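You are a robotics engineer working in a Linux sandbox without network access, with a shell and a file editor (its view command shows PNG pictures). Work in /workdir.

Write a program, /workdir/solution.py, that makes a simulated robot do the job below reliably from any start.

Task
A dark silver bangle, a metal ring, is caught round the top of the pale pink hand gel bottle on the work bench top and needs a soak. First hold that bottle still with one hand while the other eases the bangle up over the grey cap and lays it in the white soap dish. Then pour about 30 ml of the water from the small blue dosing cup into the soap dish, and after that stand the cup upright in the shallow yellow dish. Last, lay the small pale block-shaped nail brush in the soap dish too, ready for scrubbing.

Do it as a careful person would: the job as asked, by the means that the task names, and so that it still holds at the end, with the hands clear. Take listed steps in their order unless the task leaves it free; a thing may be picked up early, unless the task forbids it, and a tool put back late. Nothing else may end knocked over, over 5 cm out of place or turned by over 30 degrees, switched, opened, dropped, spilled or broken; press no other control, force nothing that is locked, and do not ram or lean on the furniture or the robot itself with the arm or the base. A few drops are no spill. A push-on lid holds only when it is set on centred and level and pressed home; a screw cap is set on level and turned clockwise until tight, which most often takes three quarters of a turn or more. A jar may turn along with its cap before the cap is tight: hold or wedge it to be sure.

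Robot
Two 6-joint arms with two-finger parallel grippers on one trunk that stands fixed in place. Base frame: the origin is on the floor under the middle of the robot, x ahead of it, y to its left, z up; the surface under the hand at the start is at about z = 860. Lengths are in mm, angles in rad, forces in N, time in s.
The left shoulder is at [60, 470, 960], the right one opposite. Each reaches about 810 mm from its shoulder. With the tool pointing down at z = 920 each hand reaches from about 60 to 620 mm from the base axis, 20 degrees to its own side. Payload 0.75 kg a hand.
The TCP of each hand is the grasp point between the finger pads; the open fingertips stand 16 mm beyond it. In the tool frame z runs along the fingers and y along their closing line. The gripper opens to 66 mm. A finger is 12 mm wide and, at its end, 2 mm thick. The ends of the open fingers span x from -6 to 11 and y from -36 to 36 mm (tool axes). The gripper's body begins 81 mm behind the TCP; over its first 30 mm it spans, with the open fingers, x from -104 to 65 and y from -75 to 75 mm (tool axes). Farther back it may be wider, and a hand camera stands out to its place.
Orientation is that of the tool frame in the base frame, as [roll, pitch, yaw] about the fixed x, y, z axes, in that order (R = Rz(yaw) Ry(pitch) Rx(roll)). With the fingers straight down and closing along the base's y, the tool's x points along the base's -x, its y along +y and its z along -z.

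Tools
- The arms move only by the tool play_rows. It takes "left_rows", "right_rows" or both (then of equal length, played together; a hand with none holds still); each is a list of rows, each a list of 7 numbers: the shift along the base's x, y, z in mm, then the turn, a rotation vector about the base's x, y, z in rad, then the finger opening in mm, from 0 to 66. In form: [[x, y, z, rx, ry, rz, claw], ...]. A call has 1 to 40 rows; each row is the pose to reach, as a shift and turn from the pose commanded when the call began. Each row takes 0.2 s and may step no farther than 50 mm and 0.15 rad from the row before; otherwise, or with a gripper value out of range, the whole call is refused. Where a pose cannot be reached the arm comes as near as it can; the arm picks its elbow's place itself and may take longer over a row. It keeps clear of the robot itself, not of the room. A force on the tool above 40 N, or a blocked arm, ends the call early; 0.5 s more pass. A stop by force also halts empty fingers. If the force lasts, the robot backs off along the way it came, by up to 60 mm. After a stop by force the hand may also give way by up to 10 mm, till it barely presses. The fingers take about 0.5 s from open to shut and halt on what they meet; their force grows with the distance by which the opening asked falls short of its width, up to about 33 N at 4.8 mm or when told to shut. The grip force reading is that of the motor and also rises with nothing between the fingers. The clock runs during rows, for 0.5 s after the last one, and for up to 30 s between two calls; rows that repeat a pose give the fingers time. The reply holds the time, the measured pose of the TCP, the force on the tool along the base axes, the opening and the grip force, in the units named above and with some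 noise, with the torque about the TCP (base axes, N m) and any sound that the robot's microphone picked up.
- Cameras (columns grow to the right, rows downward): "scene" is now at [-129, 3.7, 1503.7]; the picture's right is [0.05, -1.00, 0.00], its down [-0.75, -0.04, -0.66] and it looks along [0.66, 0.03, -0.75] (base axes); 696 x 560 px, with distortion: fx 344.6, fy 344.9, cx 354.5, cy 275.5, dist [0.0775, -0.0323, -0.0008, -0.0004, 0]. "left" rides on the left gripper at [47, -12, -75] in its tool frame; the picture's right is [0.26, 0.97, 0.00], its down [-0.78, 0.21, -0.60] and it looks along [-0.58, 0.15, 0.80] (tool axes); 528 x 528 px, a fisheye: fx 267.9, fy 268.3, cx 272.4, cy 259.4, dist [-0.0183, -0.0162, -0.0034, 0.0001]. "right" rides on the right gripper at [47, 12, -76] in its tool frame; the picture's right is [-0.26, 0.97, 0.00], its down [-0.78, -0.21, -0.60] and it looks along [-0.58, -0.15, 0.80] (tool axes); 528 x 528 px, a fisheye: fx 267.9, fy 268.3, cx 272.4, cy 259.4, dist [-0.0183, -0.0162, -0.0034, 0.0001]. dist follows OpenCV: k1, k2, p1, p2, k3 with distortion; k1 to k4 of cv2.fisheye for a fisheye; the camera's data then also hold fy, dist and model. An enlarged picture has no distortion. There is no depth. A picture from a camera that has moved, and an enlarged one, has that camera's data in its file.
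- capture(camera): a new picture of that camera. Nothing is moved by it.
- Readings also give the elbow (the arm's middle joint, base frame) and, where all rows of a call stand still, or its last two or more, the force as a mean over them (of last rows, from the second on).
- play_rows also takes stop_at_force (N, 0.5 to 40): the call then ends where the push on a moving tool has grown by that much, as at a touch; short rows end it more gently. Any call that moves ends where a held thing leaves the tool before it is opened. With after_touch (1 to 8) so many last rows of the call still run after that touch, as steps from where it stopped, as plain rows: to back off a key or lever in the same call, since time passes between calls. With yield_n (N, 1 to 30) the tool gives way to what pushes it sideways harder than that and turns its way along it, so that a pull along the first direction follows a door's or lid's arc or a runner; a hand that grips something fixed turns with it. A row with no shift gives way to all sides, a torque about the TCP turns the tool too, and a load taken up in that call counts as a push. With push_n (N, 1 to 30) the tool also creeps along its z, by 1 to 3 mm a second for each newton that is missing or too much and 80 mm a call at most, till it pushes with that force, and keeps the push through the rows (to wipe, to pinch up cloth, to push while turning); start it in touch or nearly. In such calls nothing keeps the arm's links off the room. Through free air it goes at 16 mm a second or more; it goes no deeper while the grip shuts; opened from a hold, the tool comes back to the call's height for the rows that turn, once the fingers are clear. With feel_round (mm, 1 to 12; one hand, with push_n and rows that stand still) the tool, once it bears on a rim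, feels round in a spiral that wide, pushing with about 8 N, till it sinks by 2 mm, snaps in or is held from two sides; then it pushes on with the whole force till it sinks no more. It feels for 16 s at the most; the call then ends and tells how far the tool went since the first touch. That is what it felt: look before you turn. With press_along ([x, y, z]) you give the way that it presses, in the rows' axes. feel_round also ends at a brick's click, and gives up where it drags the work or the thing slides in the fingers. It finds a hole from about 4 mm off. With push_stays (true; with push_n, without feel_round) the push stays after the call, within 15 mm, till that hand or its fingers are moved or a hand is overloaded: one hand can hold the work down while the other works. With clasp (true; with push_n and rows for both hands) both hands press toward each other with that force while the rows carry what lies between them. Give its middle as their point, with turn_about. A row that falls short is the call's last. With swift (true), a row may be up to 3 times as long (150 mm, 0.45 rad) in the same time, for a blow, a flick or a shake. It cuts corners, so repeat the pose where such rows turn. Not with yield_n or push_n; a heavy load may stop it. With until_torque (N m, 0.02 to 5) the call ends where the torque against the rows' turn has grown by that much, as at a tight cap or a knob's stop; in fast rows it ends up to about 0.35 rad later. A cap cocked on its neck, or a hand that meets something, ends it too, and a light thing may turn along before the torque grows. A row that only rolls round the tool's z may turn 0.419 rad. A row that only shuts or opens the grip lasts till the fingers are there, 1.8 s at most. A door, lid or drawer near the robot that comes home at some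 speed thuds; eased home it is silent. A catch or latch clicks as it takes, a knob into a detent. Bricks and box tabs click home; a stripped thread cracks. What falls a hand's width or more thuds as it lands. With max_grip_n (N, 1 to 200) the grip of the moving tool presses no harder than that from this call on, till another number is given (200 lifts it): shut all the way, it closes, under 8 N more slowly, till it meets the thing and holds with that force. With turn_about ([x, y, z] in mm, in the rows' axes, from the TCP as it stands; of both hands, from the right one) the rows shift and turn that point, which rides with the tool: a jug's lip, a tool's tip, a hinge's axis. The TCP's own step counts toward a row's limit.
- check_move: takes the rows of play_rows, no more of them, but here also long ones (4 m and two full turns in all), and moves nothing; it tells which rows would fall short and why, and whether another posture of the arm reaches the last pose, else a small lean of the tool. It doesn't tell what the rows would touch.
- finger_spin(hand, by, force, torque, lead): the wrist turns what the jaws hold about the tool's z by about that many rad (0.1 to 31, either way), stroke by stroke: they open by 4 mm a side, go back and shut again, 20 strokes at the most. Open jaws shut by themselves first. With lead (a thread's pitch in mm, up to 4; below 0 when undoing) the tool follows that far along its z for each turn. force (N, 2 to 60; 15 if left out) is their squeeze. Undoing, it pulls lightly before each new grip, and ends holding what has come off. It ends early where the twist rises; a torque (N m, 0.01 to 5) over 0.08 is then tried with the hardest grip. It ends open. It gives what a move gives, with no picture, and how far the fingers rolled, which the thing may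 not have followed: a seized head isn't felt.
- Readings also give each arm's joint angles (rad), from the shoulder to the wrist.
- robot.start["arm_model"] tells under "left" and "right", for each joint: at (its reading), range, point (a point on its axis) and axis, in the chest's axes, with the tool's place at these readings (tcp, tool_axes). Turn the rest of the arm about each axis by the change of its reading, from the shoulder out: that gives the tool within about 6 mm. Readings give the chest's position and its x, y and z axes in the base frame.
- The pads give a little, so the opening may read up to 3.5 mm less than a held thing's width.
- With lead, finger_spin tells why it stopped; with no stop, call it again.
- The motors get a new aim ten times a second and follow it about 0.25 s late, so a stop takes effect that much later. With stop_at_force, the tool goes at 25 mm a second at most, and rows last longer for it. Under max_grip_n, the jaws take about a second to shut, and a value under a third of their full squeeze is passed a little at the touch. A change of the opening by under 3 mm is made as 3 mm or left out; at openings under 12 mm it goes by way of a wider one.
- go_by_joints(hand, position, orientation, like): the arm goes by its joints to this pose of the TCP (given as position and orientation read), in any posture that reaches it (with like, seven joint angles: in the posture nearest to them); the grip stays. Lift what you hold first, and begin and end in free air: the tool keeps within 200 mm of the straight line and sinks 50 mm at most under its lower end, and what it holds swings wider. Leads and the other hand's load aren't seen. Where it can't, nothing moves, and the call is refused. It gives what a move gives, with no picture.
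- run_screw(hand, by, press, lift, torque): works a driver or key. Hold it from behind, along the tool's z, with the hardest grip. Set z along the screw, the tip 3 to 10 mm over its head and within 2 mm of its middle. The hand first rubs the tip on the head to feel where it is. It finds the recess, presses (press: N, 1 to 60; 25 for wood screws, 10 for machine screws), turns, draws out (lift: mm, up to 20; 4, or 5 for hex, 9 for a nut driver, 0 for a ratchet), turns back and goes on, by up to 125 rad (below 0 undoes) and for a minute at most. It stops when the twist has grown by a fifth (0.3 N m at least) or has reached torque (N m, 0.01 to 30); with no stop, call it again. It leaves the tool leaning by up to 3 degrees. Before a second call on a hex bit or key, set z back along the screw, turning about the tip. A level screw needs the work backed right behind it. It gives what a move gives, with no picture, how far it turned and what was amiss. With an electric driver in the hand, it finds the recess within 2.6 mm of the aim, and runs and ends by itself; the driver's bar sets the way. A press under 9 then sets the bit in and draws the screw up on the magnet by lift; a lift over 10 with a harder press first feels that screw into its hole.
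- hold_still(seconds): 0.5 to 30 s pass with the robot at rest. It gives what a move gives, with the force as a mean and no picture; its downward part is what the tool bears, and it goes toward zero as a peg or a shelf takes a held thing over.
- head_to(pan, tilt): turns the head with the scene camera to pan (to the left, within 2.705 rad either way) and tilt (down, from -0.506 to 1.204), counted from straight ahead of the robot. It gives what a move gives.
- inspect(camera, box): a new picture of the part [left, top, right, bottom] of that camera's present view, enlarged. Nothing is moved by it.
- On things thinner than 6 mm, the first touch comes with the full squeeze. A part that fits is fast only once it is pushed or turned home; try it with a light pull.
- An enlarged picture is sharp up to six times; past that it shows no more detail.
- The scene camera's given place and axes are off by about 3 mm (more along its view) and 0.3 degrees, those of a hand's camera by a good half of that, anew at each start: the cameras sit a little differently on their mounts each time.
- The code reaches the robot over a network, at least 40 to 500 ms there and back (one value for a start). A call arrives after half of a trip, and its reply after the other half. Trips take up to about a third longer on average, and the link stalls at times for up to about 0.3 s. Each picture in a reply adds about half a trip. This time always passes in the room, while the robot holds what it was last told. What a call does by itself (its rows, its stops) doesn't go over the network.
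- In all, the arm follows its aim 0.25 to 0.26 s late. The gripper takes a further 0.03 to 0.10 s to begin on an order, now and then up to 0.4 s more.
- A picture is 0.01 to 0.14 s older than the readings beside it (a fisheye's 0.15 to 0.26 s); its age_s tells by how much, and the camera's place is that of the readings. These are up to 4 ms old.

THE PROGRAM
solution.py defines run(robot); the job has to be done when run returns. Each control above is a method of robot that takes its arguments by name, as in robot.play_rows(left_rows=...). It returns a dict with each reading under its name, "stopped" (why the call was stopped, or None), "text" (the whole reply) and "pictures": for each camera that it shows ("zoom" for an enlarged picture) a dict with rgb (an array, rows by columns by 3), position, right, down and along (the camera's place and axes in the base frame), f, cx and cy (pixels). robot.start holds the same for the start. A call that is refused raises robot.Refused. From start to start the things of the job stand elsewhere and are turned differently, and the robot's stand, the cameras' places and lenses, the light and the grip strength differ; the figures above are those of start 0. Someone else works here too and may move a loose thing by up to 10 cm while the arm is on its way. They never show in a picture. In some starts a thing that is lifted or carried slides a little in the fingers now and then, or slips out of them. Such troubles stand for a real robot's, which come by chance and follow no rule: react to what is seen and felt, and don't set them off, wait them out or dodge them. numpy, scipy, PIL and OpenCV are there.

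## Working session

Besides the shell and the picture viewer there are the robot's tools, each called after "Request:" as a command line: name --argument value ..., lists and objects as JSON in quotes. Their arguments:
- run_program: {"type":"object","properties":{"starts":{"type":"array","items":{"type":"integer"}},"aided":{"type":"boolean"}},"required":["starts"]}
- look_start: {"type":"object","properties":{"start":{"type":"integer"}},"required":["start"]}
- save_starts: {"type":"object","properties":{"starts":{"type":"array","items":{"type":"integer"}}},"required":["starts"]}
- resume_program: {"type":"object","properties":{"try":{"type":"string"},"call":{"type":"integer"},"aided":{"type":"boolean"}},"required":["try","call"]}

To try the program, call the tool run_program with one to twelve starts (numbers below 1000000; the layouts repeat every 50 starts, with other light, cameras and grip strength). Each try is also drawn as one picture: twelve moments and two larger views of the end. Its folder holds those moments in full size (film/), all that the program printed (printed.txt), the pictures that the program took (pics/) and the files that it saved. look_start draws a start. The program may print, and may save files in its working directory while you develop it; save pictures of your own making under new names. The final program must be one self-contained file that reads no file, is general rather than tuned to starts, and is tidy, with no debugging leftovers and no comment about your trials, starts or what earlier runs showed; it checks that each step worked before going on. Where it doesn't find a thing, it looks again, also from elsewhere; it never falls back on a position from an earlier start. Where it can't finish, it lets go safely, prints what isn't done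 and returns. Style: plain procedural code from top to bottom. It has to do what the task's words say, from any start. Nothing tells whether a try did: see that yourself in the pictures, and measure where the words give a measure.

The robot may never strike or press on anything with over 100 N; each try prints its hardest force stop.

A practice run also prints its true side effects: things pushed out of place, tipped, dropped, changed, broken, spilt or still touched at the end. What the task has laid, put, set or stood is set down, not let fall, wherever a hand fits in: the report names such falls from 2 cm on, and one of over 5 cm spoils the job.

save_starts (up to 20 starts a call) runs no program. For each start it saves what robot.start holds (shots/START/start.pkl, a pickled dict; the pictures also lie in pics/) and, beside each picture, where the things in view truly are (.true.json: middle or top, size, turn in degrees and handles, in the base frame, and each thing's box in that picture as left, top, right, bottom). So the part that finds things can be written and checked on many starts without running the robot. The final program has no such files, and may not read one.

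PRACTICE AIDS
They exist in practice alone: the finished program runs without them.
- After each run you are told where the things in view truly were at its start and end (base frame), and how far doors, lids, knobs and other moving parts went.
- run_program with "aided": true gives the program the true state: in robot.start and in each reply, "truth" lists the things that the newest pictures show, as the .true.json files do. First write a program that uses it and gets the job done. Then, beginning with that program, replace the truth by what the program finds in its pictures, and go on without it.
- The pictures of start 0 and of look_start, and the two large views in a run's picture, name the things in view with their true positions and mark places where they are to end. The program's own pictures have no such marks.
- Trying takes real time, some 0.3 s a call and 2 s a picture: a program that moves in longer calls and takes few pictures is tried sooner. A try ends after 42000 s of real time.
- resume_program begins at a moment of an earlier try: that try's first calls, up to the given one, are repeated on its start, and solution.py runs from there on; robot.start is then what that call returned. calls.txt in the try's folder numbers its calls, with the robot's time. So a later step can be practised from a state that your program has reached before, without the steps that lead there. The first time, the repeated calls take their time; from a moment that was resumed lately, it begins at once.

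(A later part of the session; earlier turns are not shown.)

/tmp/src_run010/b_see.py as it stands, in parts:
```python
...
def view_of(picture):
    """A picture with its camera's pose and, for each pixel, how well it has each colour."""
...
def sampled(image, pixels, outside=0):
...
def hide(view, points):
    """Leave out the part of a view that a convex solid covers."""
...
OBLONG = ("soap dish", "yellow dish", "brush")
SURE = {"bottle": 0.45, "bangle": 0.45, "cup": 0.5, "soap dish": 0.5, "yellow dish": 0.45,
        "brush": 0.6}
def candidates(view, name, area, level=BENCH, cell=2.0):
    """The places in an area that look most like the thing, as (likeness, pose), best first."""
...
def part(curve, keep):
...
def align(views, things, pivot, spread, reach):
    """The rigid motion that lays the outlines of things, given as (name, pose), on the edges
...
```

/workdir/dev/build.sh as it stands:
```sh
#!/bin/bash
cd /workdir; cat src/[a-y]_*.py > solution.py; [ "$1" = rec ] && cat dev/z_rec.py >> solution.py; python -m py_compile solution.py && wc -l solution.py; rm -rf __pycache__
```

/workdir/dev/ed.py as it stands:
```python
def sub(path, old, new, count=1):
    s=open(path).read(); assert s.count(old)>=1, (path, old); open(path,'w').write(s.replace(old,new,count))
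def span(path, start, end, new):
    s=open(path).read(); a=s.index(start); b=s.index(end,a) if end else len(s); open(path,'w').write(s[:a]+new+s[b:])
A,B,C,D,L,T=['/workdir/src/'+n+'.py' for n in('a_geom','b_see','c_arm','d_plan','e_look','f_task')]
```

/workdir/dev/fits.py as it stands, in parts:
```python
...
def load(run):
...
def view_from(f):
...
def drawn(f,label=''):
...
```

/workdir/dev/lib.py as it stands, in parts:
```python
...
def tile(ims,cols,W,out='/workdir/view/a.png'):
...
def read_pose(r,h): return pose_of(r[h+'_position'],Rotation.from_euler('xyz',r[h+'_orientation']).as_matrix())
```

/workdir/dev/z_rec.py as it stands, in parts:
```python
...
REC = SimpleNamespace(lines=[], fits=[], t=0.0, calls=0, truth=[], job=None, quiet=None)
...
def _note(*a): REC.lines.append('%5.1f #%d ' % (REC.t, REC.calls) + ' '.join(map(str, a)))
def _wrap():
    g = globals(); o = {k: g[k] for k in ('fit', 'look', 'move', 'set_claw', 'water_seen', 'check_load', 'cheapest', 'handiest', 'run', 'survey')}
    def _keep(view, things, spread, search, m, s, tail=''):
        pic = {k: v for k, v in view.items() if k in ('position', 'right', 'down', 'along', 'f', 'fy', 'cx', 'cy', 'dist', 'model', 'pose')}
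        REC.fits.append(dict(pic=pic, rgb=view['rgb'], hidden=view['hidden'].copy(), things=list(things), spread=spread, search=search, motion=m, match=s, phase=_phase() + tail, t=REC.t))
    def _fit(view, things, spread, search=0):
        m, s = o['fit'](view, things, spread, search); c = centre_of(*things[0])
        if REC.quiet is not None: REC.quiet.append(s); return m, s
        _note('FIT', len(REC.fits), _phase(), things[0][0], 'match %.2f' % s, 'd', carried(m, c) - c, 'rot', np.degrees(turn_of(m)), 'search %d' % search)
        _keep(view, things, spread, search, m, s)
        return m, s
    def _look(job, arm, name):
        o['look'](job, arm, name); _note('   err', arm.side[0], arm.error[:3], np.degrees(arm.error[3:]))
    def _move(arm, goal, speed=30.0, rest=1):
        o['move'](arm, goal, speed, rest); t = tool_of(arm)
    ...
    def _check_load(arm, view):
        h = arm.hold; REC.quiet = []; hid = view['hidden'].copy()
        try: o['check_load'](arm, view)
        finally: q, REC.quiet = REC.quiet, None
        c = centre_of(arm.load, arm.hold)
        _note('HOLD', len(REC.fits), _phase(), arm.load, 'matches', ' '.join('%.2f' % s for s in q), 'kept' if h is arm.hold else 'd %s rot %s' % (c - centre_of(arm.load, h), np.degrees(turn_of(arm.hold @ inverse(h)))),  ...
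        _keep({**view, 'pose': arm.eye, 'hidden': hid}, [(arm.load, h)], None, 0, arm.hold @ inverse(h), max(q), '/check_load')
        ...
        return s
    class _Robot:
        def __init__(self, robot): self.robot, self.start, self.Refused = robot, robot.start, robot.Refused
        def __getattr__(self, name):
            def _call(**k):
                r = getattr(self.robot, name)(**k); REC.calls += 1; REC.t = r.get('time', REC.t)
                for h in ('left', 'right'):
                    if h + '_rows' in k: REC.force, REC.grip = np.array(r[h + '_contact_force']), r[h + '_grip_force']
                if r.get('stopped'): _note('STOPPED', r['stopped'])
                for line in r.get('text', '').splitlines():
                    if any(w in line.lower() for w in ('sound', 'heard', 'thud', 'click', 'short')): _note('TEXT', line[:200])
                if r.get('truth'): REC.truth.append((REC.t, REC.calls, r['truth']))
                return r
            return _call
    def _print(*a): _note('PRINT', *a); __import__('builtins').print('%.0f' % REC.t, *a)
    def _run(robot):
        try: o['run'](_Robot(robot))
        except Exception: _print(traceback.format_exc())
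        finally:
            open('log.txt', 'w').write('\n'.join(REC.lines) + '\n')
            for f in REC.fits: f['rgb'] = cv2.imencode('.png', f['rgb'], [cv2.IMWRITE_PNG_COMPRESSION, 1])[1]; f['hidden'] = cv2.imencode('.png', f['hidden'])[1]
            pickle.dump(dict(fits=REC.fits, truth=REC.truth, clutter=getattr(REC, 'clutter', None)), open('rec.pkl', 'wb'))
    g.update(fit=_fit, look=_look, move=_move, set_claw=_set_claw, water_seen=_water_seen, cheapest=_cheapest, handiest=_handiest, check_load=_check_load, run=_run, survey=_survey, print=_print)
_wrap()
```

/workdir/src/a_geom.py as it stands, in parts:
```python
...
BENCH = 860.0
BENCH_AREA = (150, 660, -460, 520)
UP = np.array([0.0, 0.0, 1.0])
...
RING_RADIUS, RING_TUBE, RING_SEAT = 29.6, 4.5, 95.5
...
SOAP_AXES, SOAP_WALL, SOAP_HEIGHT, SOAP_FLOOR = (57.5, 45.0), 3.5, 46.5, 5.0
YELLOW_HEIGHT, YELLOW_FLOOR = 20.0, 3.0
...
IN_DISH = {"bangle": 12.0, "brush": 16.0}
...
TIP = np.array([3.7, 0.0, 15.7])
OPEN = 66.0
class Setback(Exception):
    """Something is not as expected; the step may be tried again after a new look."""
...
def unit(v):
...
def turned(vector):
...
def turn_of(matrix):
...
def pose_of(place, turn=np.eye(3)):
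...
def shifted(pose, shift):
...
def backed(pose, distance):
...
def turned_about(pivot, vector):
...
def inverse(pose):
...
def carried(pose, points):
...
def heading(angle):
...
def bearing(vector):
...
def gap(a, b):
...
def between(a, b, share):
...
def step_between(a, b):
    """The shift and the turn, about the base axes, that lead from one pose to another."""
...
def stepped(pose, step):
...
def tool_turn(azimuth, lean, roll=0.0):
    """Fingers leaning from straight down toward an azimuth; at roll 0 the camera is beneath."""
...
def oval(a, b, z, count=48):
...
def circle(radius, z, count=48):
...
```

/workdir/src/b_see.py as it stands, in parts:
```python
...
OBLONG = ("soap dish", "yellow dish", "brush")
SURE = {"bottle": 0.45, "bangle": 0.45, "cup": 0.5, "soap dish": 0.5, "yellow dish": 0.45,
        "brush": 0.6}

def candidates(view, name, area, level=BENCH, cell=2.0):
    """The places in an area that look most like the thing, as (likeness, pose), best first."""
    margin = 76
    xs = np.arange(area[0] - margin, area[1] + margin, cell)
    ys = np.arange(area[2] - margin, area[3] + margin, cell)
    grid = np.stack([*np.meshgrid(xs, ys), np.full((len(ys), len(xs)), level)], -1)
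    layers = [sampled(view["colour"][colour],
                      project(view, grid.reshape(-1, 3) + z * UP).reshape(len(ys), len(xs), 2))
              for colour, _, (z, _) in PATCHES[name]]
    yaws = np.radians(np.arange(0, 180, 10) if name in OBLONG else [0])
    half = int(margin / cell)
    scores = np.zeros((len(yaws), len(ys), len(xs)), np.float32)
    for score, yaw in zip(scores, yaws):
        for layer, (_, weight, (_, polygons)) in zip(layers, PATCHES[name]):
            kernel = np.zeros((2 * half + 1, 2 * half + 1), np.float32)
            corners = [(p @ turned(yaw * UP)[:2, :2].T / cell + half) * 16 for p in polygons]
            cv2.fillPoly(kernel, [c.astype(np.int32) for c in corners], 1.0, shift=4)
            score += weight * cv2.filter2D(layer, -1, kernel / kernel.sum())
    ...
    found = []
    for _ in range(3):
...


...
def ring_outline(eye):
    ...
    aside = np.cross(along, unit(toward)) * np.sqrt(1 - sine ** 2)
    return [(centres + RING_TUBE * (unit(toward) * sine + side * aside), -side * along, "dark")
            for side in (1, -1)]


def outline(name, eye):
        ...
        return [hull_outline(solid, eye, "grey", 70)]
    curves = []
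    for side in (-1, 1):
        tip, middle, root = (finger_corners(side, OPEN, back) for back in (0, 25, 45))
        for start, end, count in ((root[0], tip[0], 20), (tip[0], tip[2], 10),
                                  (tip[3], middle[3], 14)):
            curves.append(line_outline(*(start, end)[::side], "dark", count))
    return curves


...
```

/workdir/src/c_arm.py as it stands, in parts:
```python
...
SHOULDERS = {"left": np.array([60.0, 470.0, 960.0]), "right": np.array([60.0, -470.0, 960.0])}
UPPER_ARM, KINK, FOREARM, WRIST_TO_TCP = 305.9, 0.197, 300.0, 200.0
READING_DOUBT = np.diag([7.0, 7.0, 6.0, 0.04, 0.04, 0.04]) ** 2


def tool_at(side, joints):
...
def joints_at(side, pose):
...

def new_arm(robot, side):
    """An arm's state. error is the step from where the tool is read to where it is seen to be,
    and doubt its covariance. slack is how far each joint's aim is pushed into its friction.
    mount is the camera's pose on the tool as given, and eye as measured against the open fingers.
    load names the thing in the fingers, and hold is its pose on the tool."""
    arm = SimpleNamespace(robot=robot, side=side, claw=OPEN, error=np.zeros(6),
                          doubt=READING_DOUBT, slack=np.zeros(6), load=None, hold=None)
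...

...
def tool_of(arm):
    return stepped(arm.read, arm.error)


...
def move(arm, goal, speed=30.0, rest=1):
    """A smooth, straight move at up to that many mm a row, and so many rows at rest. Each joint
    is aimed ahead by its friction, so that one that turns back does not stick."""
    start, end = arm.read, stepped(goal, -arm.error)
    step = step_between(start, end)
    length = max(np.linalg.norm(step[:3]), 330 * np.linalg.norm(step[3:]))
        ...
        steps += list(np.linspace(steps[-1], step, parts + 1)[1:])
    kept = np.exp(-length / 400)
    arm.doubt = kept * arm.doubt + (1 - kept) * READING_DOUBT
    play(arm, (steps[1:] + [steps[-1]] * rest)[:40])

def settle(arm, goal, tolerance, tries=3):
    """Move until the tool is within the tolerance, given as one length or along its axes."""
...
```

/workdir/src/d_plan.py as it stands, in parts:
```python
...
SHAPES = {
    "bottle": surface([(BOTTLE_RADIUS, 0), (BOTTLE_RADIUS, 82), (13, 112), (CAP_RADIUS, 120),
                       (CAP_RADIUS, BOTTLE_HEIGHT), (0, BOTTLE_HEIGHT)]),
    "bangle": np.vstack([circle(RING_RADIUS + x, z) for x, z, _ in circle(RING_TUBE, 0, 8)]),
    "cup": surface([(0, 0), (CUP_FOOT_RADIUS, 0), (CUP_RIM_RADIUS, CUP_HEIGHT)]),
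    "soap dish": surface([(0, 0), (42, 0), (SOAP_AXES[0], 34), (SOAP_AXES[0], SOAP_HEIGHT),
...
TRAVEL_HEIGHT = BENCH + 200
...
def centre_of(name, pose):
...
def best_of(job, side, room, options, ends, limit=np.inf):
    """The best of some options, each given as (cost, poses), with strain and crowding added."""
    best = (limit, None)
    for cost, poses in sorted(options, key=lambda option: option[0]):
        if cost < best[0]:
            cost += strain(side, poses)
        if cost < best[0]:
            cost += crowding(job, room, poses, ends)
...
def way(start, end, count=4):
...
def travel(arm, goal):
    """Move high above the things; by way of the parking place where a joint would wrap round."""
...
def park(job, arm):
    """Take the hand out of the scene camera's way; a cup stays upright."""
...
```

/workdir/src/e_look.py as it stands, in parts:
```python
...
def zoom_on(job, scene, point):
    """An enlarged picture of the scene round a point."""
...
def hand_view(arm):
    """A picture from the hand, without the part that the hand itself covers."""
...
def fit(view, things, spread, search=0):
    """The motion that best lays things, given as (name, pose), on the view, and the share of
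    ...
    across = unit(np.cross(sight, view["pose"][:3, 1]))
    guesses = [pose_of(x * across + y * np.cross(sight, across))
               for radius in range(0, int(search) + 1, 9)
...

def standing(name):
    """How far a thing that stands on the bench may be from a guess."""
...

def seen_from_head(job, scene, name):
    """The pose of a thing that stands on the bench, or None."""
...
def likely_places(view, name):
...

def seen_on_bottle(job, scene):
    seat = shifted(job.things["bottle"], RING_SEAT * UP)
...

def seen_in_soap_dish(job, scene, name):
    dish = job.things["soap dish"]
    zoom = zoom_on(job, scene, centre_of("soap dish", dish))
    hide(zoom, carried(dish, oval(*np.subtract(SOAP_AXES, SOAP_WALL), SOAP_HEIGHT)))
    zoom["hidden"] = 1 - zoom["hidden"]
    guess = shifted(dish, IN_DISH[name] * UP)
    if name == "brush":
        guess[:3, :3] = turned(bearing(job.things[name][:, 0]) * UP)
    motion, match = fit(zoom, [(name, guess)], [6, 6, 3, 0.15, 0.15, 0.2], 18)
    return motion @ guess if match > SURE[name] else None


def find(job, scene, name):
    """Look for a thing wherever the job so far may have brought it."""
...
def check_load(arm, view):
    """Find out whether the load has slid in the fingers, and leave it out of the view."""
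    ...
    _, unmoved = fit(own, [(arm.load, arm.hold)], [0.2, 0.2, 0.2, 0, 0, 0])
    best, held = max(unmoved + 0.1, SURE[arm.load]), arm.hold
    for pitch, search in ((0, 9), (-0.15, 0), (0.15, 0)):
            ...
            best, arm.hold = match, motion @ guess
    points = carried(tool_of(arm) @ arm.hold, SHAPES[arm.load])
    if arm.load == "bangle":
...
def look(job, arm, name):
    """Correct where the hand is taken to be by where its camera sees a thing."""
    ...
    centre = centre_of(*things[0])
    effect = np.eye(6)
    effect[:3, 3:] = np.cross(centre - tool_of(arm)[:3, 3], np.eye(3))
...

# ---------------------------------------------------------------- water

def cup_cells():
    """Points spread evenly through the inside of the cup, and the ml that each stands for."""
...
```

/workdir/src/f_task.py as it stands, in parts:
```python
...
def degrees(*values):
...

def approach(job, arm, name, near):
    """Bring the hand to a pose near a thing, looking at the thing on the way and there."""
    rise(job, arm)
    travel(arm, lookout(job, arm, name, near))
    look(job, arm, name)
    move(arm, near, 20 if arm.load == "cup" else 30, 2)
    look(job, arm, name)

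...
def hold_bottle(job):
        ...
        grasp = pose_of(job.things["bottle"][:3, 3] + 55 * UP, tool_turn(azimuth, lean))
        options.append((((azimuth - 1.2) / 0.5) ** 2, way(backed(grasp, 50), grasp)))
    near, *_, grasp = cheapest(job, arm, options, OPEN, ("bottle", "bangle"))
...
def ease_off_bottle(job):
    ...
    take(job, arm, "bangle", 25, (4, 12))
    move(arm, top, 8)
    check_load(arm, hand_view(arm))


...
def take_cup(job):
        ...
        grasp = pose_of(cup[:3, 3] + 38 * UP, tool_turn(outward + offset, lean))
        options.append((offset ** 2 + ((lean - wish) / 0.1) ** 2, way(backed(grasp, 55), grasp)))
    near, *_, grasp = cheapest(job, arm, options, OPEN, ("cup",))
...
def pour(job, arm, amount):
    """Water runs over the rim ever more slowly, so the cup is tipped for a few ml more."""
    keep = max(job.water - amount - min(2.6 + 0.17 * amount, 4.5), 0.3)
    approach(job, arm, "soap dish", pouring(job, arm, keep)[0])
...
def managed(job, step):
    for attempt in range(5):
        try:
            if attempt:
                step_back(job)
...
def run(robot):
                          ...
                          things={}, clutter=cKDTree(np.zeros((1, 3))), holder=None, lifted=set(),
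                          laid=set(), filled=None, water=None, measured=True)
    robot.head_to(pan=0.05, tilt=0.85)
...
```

View /workdir/view/a.png

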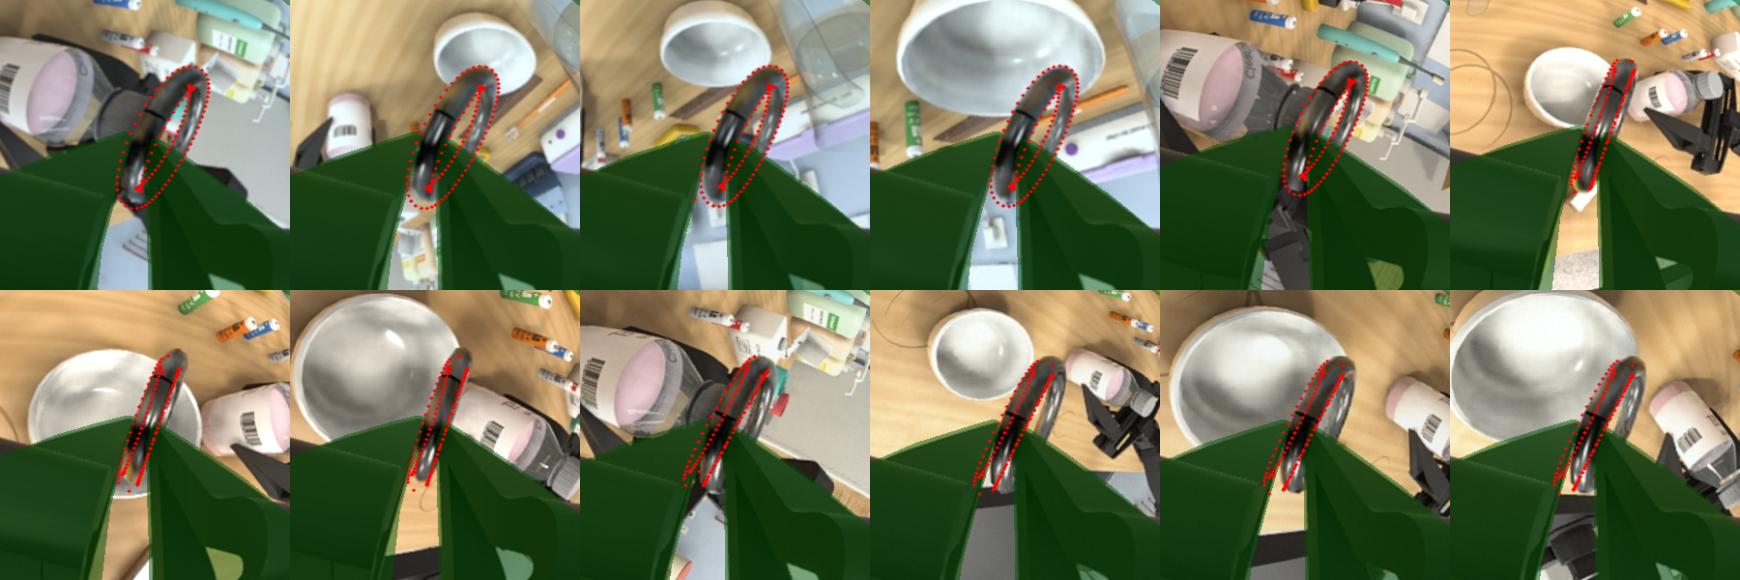

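```bash
cd /workdir; python3 - <<'E'
import sys; sys.path.insert(0,'dev')
from ed import *
sub(B,'''    return [(centres + RING_TUBE * (unit(toward) * sine + side * aside), -side * along, "dark")
            for side in (1, -1)]
''','''    curves = []
    for side in (1, -1):
        points = centres + RING_TUBE * (unit(toward) * sine + side * aside)
        passing = np.linalg.norm(np.cross(unit(points - eye)[:, None], centres - eye), axis=2)
        curves.append(part((points, -side * along, "dark"), passing.min(1) > RING_TUBE - 0.2))
    return curves
''')
E
python3 dev/ringhold.py 138 113 106
```

```text
101 0.38>0.65(0.66) [ 1  0 -1] | 0.69>0.79(0.68) [0 1 1] | 0.74>0.74(0.69) 
106 0.46>0.68(0.61) [ 0  0 -4] | 0.58>0.58(0.64)  | 0.60>0.69(0.68) [0 1 2] | 0.52>0.52(0.56) 
108 0.29>0.75(0.76) [ 2  1 -2] | 0.72>0.72(0.76)  | 0.70>0.78(0.79) [0 0 1]
113 0.29>0.76(0.53) [ 0  1 -2] | 0.23>0.63(0.58) [-1 -8  4] | 0.76>0.76(0.59)  | 0.36>0.81(0.57) [-3 -1  2]
114 0.66>0.66(0.61)  | 0.83>0.83(0.77)  | 0.68>0.79(0.73) [-1  1  1]
121 0.38>0.72(0.68) [ 0  0 -1] | 0.81>0.88(0.78) [0 0 1] | 0.80>0.80(0.75) 
123 
128 0.56>0.82(0.75) [1 1 1] | 0.77>0.77(0.75)  | 0.83>0.83(0.78) 
131 
137 0.28>0.64(0.62) [ 1 -1  1] | 0.69>0.82(0.65) [0 0 1] | 0.77>0.77(0.68) 
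138 0.32>0.61(0.48) [ 0 -6  0] | 0.49>0.78(0.57) [ 0  7 -3] | 0.67>0.80(0.53) [0 1 5] | 0.73>0.80(0.49) [0 0 0]
140 0.40>0.48(0.47) [11 -5  1] | 0.41>0.81(0.68) [-9  4 -2] | 0.77>0.77(0.69) 
```

View /workdir/view/a.png

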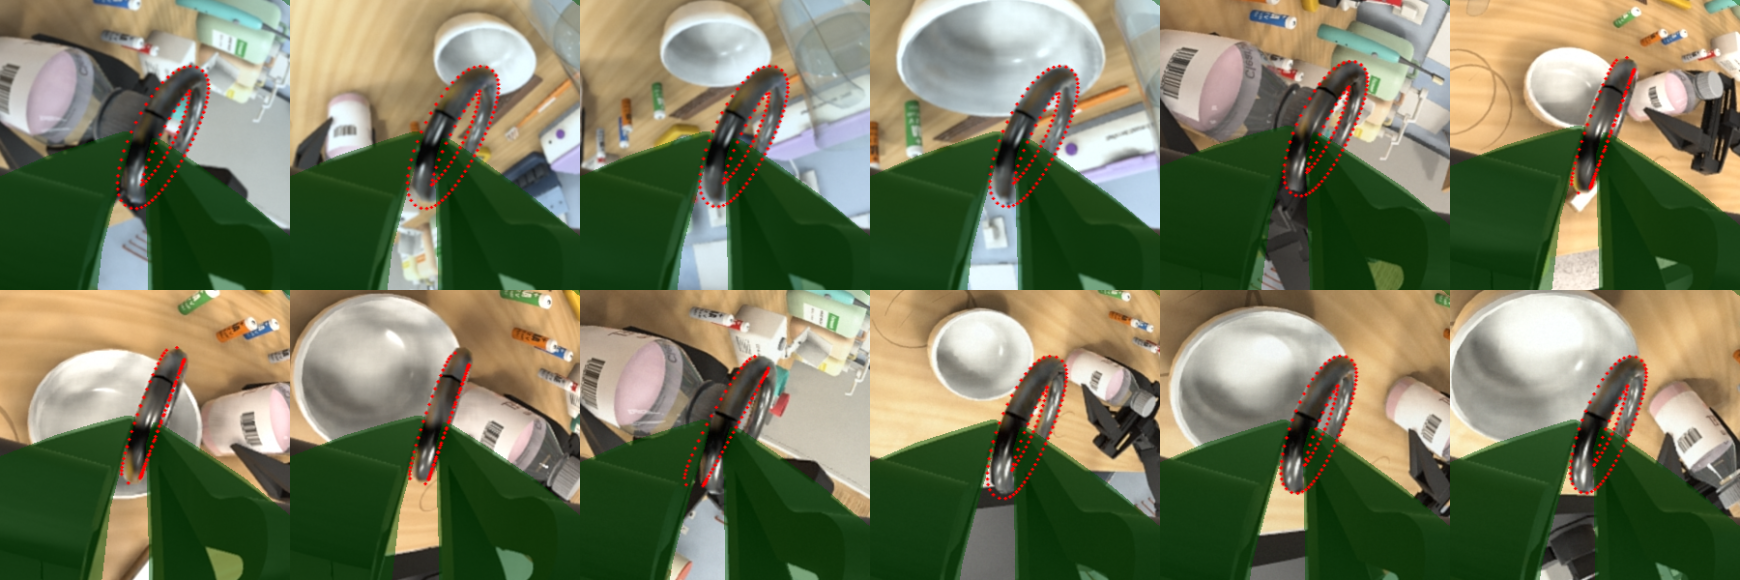

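```bash
cd /workdir; cp -r src /tmp/src_011; python3 - <<'E'
import sys; sys.path.insert(0,'dev')
from ed import *
# ---- arm error model
sub(C,'''READING_DOUBT = np.diag([7.0, 7.0, 6.0, 0.04, 0.04, 0.04]) ** 2
''','''# How far the readings may be off, in the six joints and in a shift and a turn of the tool,
# and how much of that may change over each mm that the tool goes.
READING_DOUBT = np.diag([0.014, 0.004, 0.004, 0.035, 0.025, 0.036, 4, 4, 4, *[0.012] * 3]) ** 2
DRIFT = READING_DOUBT * np.repeat([0.00004, 0.0006], 6)
''')
sub(C,'''def new_arm(robot, side):
    """An arm's state. error is the step from where the tool is read to where it is seen to be,
    and doubt its covariance. slack is how far each joint's aim is pushed into its friction.
''','''def influence(side, pose):
    """How each error of the readings shifts and turns the tool at a pose."""
    joints = joints_at(side, pose)
    steps = [step_between(tool_at(side, joints), tool_at(side, joints + 1e-4 * joint)) / 1e-4
             for joint in np.eye(6)]
    return np.hstack([np.transpose(steps), np.eye(6)])


def new_arm(robot, side):
    """An arm's state. error is what its readings are seen to be off by, and doubt the covariance
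    of that. slack is how far each joint's aim is pushed into its friction.
''')
sub(C,"claw=OPEN, error=np.zeros(6),","claw=OPEN, error=np.zeros(12),")
sub(C,'''    return stepped(arm.read, arm.error)
''','''    return stepped(arm.read, influence(arm.side, arm.read) @ arm.error)
''')
sub(C,'''    start, end = arm.read, stepped(goal, -arm.error)
''','''    start, end = arm.read, goal
    for _ in range(3):
        end = stepped(goal, -influence(arm.side, end) @ arm.error)
''')
sub(C,'''    kept = np.exp(-length / 400)
    arm.doubt = kept * arm.doubt + (1 - kept) * READING_DOUBT
''','''    arm.doubt = arm.doubt + length * DRIFT
''')
# ---- candidates respect hidden parts
sub(B,'''    layers = [sampled(view["colour"][colour],
''','''    layers = [sampled(view["colour"][colour] * (view["hidden"] == 0),
''')
sub(B,'''SURE = {"bottle": 0.45, "bangle": 0.45, "cup": 0.5, "soap dish": 0.5, "yellow dish": 0.45,
        "brush": 0.6}''','''SURE = {"bottle": 0.45, "bangle": 0.45, "cup": 0.47, "soap dish": 0.5, "yellow dish": 0.42,
        "brush": 0.6}''')
# ---- variety on later attempts
sub(D,'''    """The best of some options, each given as (cost, poses), with strain and crowding added."""
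    best = (limit, None)
''','''    """The best of some options, each given as (cost, poses), with strain and crowding added.
    After a setback the costs are shaken up, so that the same way is not tried again."""
    shake = 3 * job.attempt * np.random.default_rng(job.attempt).random(len(options))
    options = [(cost + extra, poses) for (cost, poses), extra in zip(options, shake)]
    best = (limit, None)
''')
# ---- fit
span(L,'''    guesses = [pose_of(x * across''','''def standing(name)''','''
    def best_round(start, radii, reach):
        results = []
        for radius in radii:
            for x, y, _ in circle(radius, 0, max(radius * 2 // 3, 6) if radius else 1):
                guess = shifted(start, x * across + y * np.cross(sight, across))
                motion, match = align([view], [(name, guess @ pose) for name, pose in things],
                                      carried(guess, centre), spread, reach)
                results.append((motion @ guess, match))
        return max(results, key=lambda result: result[1])

    rough = best_round(np.eye(4), range(0, int(search) + 1, 9), 7)
    fine = best_round(rough[0], (0, 4) if search else (0,), 3)
    return fine if fine[1] > rough[1] - 0.02 else rough


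''')
span(L,'def seen_from_head','def seen_on_bottle','''def likely_places(view, name, area=BENCH_AREA):
    level = BENCH + RING_TUBE * (name == "bangle")
    return [pose for likeness, pose in candidates(view, name, area, level) if likeness > 0.2]


def placed(job, view, name, guess):
    """The match and the pose of a thing that stands near a guess, however it is turned."""
    level = BENCH + RING_TUBE * (name == "bangle")
    if name == "cup" and gap(guess, job.things.get("yellow dish", np.eye(4))) < 40:
        level += YELLOW_FLOOR
    if name == "yellow dish" and "cup" in job.things:
        hide(view, carried(job.things["cup"], SHAPES["cup"]))
    best = (0, None)
    for yaw in bearing(guess[:, 0]) + np.radians([0, 30, -30, 60, -60, 90]):
        pose = pose_of([*guess[:2, 3], level], turned(yaw * UP))
        motion, match = fit(view, [(name, pose)], standing(name), 27)
        if match > best[0]:
            best = (match, motion @ pose)
        if name not in OBLONG or match > SURE[name] + 0.08:
            break
    return best


def seen_from_head(job, scene, name):
    """The pose of a thing that stands on the bench, or None."""
    best = (SURE[name], None)
    for guess in ([job.things[name]] if name in job.things else []) + likely_places(scene, name):
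        match, pose = placed(job, zoom_on(job, scene, centre_of(name, guess)), name, guess)
        if match > best[0]:
            best = (match, pose)
        if match > SURE[name] + 0.08:
            break
    return best[1]


def seen_from_above(job, name):
    """The same, from a free hand that looks down on one part of the bench after another."""
    for arm, side in ((job.left, 1), (job.right, -1)):
        if arm.load or arm is job.holder:
            continue
        for x, y in np.array([[300, 280], [300, 70], [480, 70], [480, 280]]) * [1, side]:
            outward = bearing([x, y, 0] - SHOULDERS[arm.side])
            travel(arm, pose_of([x, y, TRAVEL_HEIGHT] - 60 * heading(outward),
                                tool_turn(outward, 0.35)))
            view = hand_view(arm)
            for guess in likely_places(view, name, (x - 130, x + 130, y - 130, y + 130)):
                match, pose = placed(job, view, name, guess)
                if match > SURE[name] + 0.2:
                    park(job, arm)
                    return pose
        park(job, arm)
    return None


def unmoved(job, scene, name):
    if name not in job.things:
        return False
    pose = job.things[name]
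    motion, match = fit(scene, [(name, pose)], standing(name))
    return match > 0.6 and gap(motion @ pose, pose) < 6


''')
span(L,'def seen_in_soap_dish','def find(','''def seen_in_soap_dish(job, scene, name):
    """In the white dish the bangle shows by its darkness, and the brush by its wooden back."""
    dish = job.things["soap dish"]
    zoom = zoom_on(job, scene, centre_of("soap dish", dish))
    hide(zoom, carried(dish, oval(*np.subtract(SOAP_AXES, SOAP_WALL + 2), SOAP_HEIGHT)))
    sign = -np.log(zoom["smooth"][..., 1] + 6) if name == "bangle" else -2 * zoom["blueness"]
    sign = sign[zoom["hidden"] > 0]
    seen = np.mean(sign > np.median(sign) + 0.5) > 0.008
    return shifted(dish, IN_DISH[name] * UP) if seen else None


''')
span(L,'''    best, held = max(unmoved + 0.1''','''    points = carried(tool_of(arm) @ arm.hold''','''    best, held = max(unmoved + 0.08, SURE[arm.load]), arm.hold
    pivot, swings = centre_of(arm.load, held), [(0, 0, 9), (0, -0.15, 0), (0, 0.15, 0)]
    if arm.load == "bangle":
        pivot = TIP - 5 * UP
        swings = itertools.product((0, -0.15, 0.15, -0.3, 0.3), (0, -0.2, 0.2), (0,))
    for droop, pitch, search in swings:
        guess = turned_about(pivot, [droop, pitch, 0]) @ held
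        motion, match = fit(own, [(arm.load, guess)], [4, 1.5, 4, 0.15, 0.25, 0.08], search)
        if match > best:
            best, arm.hold = match, motion @ guess
''')
span(L,'''    effect = np.eye(6)''','''

# ---------------------------------------------------------------- water''','''    effect = influence(arm.side, arm.read)
    effect[:3] += np.cross(effect[3:].T, centre - tool_of(arm)[:3, 3]).T
    expected = effect @ arm.doubt @ effect.T
    limit = np.sqrt(3 * np.trace(expected[:3, :3])) + 14
    motion, match = fit(view, things, [10, 10, 10, 0.05, 0.05, 0.08 * (name in OBLONG)],
                        min(limit, 45))
    miss = np.r_[centre - carried(motion, centre), -turn_of(motion)]
    if match < SURE[name] or np.linalg.norm(miss[:3]) > limit:
        arm.doubt = arm.doubt + READING_DOUBT / 3
        raise Setback(f"the {arm.side} hand does not see the {name} where it was")
    sight = centre - view["pose"][:3, 3]
    noise = np.diag([0.4, 0.4, 0.4, 0.025, 0.025, 0.035 if name in OBLONG else 9]) ** 2
    noise[:3, :3] += np.outer(sight, sight) * 0.008 ** 2
    gain = arm.doubt @ effect.T @ np.linalg.inv(expected + noise)
    arm.error = arm.error + gain @ miss
    arm.doubt = arm.doubt - gain @ effect @ arm.doubt + 100 * DRIFT
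''')
# ---- task
sub(T,'''    approach(job, arm, name, near)
    settle(arm, near, np.add(tolerance, (1, 1, 6)))
''','''    approach(job, arm, name, near)
    if gap(near, goal) > 60:
        near = between(near, goal, 0.38)
        move(arm, near, 15, 2)
        look(job, arm, name)
    settle(arm, near, np.add(tolerance, (1, 1, 6)))
''')
sub(T,"way(backed(grasp, 50), grasp)))","way(backed(grasp, 75), grasp)))")
sub(T,"way(backed(grasp, 55), grasp)))","way(backed(grasp, 75), grasp)))")
sub(T,'''    move(arm, top, 8)
    check_load(arm, hand_view(arm))
''','''    move(arm, top, 8)
''')
sub(T,"min(2.6 + 0.17 * amount, 4.5)","min(2.6 + 0.17 * amount, 5.0)")
sub(T,'''    for attempt in range(5):
        try:
            if attempt:''','''    for job.attempt in range(5):
        try:
            if job.attempt:''')
sub(T,"laid=set(), filled=None, water=None, measured=True)","laid=set(), filled=None, water=None, measured=True, attempt=0)")
s=open('dev/z_rec.py').read()
s=s.replace("_note('   err', arm.side[0], arm.error[:3], np.degrees(arm.error[3:]))","e = influence(arm.side, arm.read) @ arm.error; _note('   err', arm.side[0], e[:3], np.degrees(e[3:]), 'joints', np.degrees(arm.error[:6]), 'cart', arm.error[6:9])")
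s=s.replace("' '.join('%.2f' % s for s in q)","'%.2f>%.2f' % (q[0], max(q[1:]))")
s=s.replace("REC.fits.append(dict(pic=pic, rgb=view['rgb'],","REC.fits.append(dict(pic=pic, rgb=view['rgb'], read=getattr(REC, 'read', None),")
s=s.replace("    def _look(job, arm, name):\n","    def _look(job, arm, name):\n        REC.read = arm.read\n")
s=s.replace("'run', 'survey')}","'run', 'survey', 'seen_in_soap_dish')}")
s=s.replace("    class _Robot:","    def _seen_in_soap_dish(job, scene, name):\n        p = o['seen_in_soap_dish'](job, scene, name); _note('INDISH', name, p is not None); return p\n    class _Robot:")
s=s.replace("survey=_survey, print=_print)","survey=_survey, print=_print, seen_in_soap_dish=_seen_in_soap_dish)")
open('dev/z_rec.py','w').write(s)
E
cat > dev/replay.py <<'E'
# replay recorded looks (old runs: read poses from err.pkl) through the present look()
import sys; sys.path.insert(0,'/workdir/dev')
import lib, collections
from fits import *
D=pickle.load(open('/workdir/dev/err.pkl','rb')); st=pickle.load(open('/workdir/shots/0/start.pkl','rb'))
FIT=lib.fit
def one(key):
    run,side=key; F=load(run)['fits']; mount=inverse(read_pose(st,side))@view_of(st['pictures'][side])['pose']; out=[]; last=None; n=0
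    arm=SimpleNamespace(side=side,error=np.zeros(12),doubt=READING_DOUBT,load=None,read=None)
    for d in D[key]:
        f=F[d['k']]; ph=d['phase'].split('/')[0][:5]+d['phase'].split('/')[-2][:8]
        if arm.read is not None:
            s=step_between(arm.read,d['read']); arm.doubt=arm.doubt+DRIFT*(max(np.linalg.norm(s[:3]),330*np.linalg.norm(s[3:])) if ph==last else 1000)
        n=n+1 if ph==last else 1; last=ph; arm.read=d['read']; v=view_from(f); v['pose']=tool_of(arm)@mount; lib.hand_view=lambda a:v; got=[]
        def fit_(*a): r=FIT(*a); got.append((r,a[3])); return r
        lib.fit=fit_; job=SimpleNamespace(things={'bottle':pose_of([0,0,0]),**dict(f['things'])}); t=time.time()
        try: lib.look(job,arm,d['name']); ok=1
        except Setback: ok=0
        (m,s),search=got[0]; c=d['centre']; true=stepped(d['read'],d['meas'])
        rest=carried(tool_of(arm)@inverse(true),c)-c
        out.append((ph+str(min(n,3)),run[-3:],d['k'],ok,s,d['match'],np.linalg.norm(carried(m,c)-c),search,np.linalg.norm(rest),time.time()-t))
    return out
if __name__=='__main__':
    from multiprocessing import Pool
    R=sum(Pool(2).map(one,list(D)),[]); S=collections.defaultdict(list)
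    for r in R:
        S[r[0]].append(r[4:])
        if not r[3] or r[8]>3 or r[4]<.52: print(r[:4],np.round(r[4:],2))
    for k,a in S.items():
        a=np.array(a); print('%-16s n %2d match min %.2f med %.2f (old %.2f) miss %.0f/%.0f search %.0f rest %.1f/%.1f  %.1fs'%(k,len(a),a[:,0].min(),np.median(a[:,0]),np.median(a[:,1]),np.median(a[:,2]),a[:,2].max(),np.median(a[:,3]),np.median(a[:,4]),a[:,4].max(),np.median(a[:,5])))
E
export OMP_NUM_THREADS=1 OPENBLAS_NUM_THREADS=1; time python3 dev/replay.py
```

```text
('soak_hold_bot2', 'rt1', 7, 1) [ 0.63  0.53  2.46 27.5   4.45  1.11]
('pour_take_cup1', 'rt1', 35, 1) [ 0.63  0.63 13.11 27.16  3.15  0.61]
('pour_take_cup2', 'rt1', 36, 1) [ 0.75  0.65  8.35 26.32  4.9   0.39]
('lay_btake_bru1', 't13', 84, 1) [ 0.88  0.84 23.37 29.34  7.3   0.35]
('soak_hold_bot2', 'rt2', 7, 1) [ 0.63  0.52  2.82 27.24  3.4   1.17]
('pour_take_cup1', 'rt2', 33, 1) [ 0.65  0.61  3.88 26.8   3.11  0.4 ]
('pour_take_cup2', 'rt2', 34, 1) [ 0.74  0.66  3.1  25.22  4.42  0.44]
('soak_hold_bot1', '101', 6, 1) [ 0.67  0.63  6.19 44.57  4.78  1.7 ]
('soak_hold_bot2', '101', 7, 1) [ 0.59  0.5   5.76 27.38  5.35  1.16]
('pour_take_cup2', '101', 30, 1) [ 0.79  0.7   6.23 26.12  4.32  0.41]
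('soak_hold_bot3', '106', 20, 1) [ 0.59  0.59  2.95 21.84  5.29  0.72]
('soak_hold_bot3', '106', 21, 1) [ 0.47  0.43  0.71 20.86  2.95  0.72]
('soak_hold_bot3', '106', 35, 1) [ 0.47  0.46  3.01 20.59  0.33  0.8 ]
('soak_lay_in_s1', '106', 41, 0) [ 0.24  0.94 36.79 30.38 59.33  0.62]
('pour_take_cup1', '106', 69, 1) [ 0.67  0.54  8.98 30.74  8.04  0.64]
('soak_hold_bot1', '108', 6, 1) [ 0.73  0.65  4.47 44.23  3.05  1.71]
('soak_hold_bot2', '108', 7, 1) [ 0.62  0.53  7.63 27.86  4.55  1.14]
('soak_ease_off3', '108', 10, 1) [ 0.63  0.63 15.36 18.43 14.    0.73]
('soak_lay_in_s1', '108', 13, 1) [ 0.92  0.93 12.64 30.32  5.38  0.63]
('soak_hold_bot1', '113', 6, 1) [ 0.75  0.68  2.16 44.08  3.68  1.78]
('soak_hold_bot2', '113', 7, 1) [ 0.64  0.55 10.74 26.29  5.19  0.72]
('soak_ease_off2', '113', 9, 1) [ 0.61  0.59 15.95 21.26 14.86  0.72]
('soak_ease_off3', '113', 10, 1) [ 0.61  0.62 15.79 18.53  6.93  0.66]
('soak_hold_bot1', '114', 6, 1) [ 0.72  0.65 11.76 44.    4.04  1.85]
('soak_ease_off2', '114', 9, 1) [ 0.6   0.53  1.37 20.69  5.1   0.75]
('soak_hold_bot1', '121', 6, 1) [ 0.66  0.64  4.23 44.31  4.14  1.97]
('soak_hold_bot2', '121', 7, 1) [ 0.56  0.49  5.38 27.19  4.2   1.3 ]
('pour_take_cup1', '121', 31, 1) [ 0.65  0.57  4.64 29.54  6.81  0.67]
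('soak_hold_bot1', '123', 6, 1) [ 0.69  0.63 21.91 43.81  3.8   1.81]
('soak_hold_bot2', '123', 7, 0) [ 0.44  0.56 17.71 27.47 17.55  1.27]
('soak_hold_bot3', '123', 34, 1) [ 0.61  0.58  2.04 21.83  5.29  0.71]
('soak_hold_bot3', '123', 48, 1) [ 0.59  0.56  2.13 21.31  5.07  0.72]
('soak_hold_bot3', '123', 49, 1) [ 0.52  0.37  1.64 20.66 35.88  0.77]
('soak_hold_bot3', '123', 63, 1) [ 0.51  0.54  6.74 20.87  3.37  0.75]
('soak_hold_bot1', '128', 6, 1) [ 0.71  0.65 10.65 43.67  3.25  1.91]
('soak_hold_bot2', '128', 7, 1) [ 0.64  0.52  9.85 28.96  4.72  1.16]
('soak_hold_bot3', '128', 21, 1) [ 0.64  0.52  0.95 21.02  4.41  0.72]
('lay_btake_bru1', '128', 80, 1) [ 0.99  0.99  6.57 34.46  3.45  0.34]
('lay_blay_in_s1', '128', 84, 1) [ 0.98  0.98  8.44 27.92  3.11  0.59]
('soak_hold_bot3', '131', 20, 1) [ 0.71  0.65  1.98 21.85  3.41  0.73]
('soak_hold_bot3', '131', 21, 1) [ 0.56  0.61  7.24 21.06  3.54  0.74]
('soak_hold_bot1', '137', 6, 1) [ 0.69  0.61 14.81 43.87  3.89  1.94]
('soak_hold_bot2', '137', 7, 1) [ 0.5   0.48  8.42 27.17  0.7   1.28]
('soak_ease_off2', '137', 9, 1) [ 0.53  0.52 19.26 20.81 16.82  0.74]
('standstand_cu1', '137', 39, 1) [ 0.89  0.77  7.74 28.97  4.18  0.38]
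('soak_hold_bot1', '140', 6, 1) [ 0.72  0.67  8.67 44.44  3.13  1.85]
soak_hold_bot1   n 16 match min 0.64 med 0.71 (old 0.65) miss 9/24 search 44 rest 3.1/4.8  1.8s
soak_hold_bot2   n 16 match min 0.44 med 0.62 (old 0.54) miss 7/18 search 27 rest 3.1/17.6  1.2s
lay_btake_bru1   n 14 match min 0.88 med 0.97 (old 0.96) miss 5/23 search 29 rest 0.7/7.3  0.4s
lay_btake_bru2   n 14 match min 0.91 med 0.97 (old 0.97) miss 3/15 search 21 rest 0.4/2.5  0.2s
lay_blay_in_s1   n 14 match min 0.87 med 0.94 (old 0.92) miss 7/8 search 28 rest 1.0/3.1  0.6s
lay_blay_in_s2   n 14 match min 0.82 med 0.92 (old 0.92) miss 2/5 search 21 rest 0.4/1.5  0.3s
lay_blay_in_s3   n  3 match min 0.84 med 0.92 (old 0.93) miss 1/1 search 19 rest 0.5/0.6  0.3s
soak_ease_off1   n 14 match min 0.59 med 0.62 (old 0.62) miss 13/18 search 44 rest 0.9/2.8  1.8s
soak_ease_off2   n 14 match min 0.53 med 0.60 (old 0.57) miss 5/19 search 21 rest 1.2/16.8  0.7s
soak_ease_off3   n 14 match min 0.59 med 0.65 (old 0.63) miss 4/16 search 19 rest 1.0/14.0  0.7s
soak_lay_in_s1   n 14 match min 0.24 med 0.93 (old 0.93) miss 10/37 search 30 rest 1.6/59.3  0.6s
soak_lay_in_s2   n 14 match min 0.76 med 0.86 (old 0.85) miss 3/9 search 21 rest 0.6/3.0  0.4s
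pour_take_cup1   n 14 match min 0.59 med 0.68 (old 0.63) miss 5/13 search 28 rest 1.6/8.0  0.6s
pour_take_cup2   n 14 match min 0.70 med 0.77 (old 0.74) miss 5/23 search 25 rest 1.3/4.9  0.4s
pour_pour1       n 14 match min 0.91 med 0.93 (old 0.93) miss 4/7 search 28 rest 0.6/1.9  0.6s
pour_pour2       n 14 match min 0.87 med 0.94 (old 0.94) miss 2/4 search 21 rest 0.5/2.1  0.4s
standstand_cu1   n 14 match min 0.89 med 0.98 (old 0.97) miss 3/8 search 29 rest 0.3/4.2  0.4s
standstand_cu2   n 14 match min 0.83 med 0.92 (old 0.92) miss 2/3 search 22 rest 0.1/1.1  0.3s
soak_lay_in_s3   n  4 match min 0.79 med 0.83 (old 0.82) miss 2/9 search 21 rest 0.3/0.7  0.4s
pour_pour3       n 26 match min 0.83 med 0.93 (old 0.92) miss 2/5 search 20 rest 0.7/2.4  0.4s
soak_hold_bot3   n 24 match min 0.47 med 0.62 (old 0.59) miss 2/14 search 21 rest 2.9/35.9  0.7s
standstand_cu3   n  1 match min 0.82 med 0.82 (old 0.81) miss 1/1 search 19 rest 0.1/0.1  0.3s
real	1m40.604s
user	3m17.930s
sys	0m0.561s
```

```bash
cd /workdir; cat > /tmp/cmp.py <<'E'
import sys; sys.path.insert(0,'/workdir/dev')
from fits import *
ims=[]
for s,k in ((108,10),(113,9),(137,9),(101,7),(123,7),(106,21)):
    f=load(f'011_start{s}')['fits'][k]; v=view_from(f); m,q=fit(v,f['things'],f['spread'],27); c=centre_of(*f['things'][0])
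    print(s,k,carried(f['motion'],c)-c,np.degrees(turn_of(f['motion'])),carried(m,c)-c,np.degrees(turn_of(m)))
    ims+=[drawn(f,f'{s} old')[30:400,80:450],drawn({**f,'motion':m,'match':q},'new')[30:400,80:450]]
tile(ims,4,460)
E
python3 /tmp/cmp.py
```

```text
108 10 [-0.14 -2.01  0.62] [-0.69  0.2  -0.  ] [-0.14 -1.99  0.62] [-0.69  0.2  -0.  ]
113 9 [-0.94 -2.04  0.82] [-0.24 -1.17 -0.  ] [-0.24 -2.66 16.4 ] [ 1.76  0.45 -0.  ]
137 9 [-1.13 -5.65 -1.14] [ 0.42  0.23 -0.  ] [-1.51 -3.01  0.83] [-1.27  0.04 -0.  ]
101 7 [3.97 4.49 3.72] [ 0.34 -0.03 -0.  ] [1.99 2.13 2.42] [-0.63  1.05 -0.  ]
123 7 [10.5  -0.27  1.97] [-2.79  2.22  0.01] [ 25.29 -13.03   2.14] [-9.09  1.23  0.  ]
106 21 [  6.68 -11.14   1.62] [-3.15  4.29 -0.08] [  9.77 -12.41   1.46] [-5.25 -2.39 -0.08]
```

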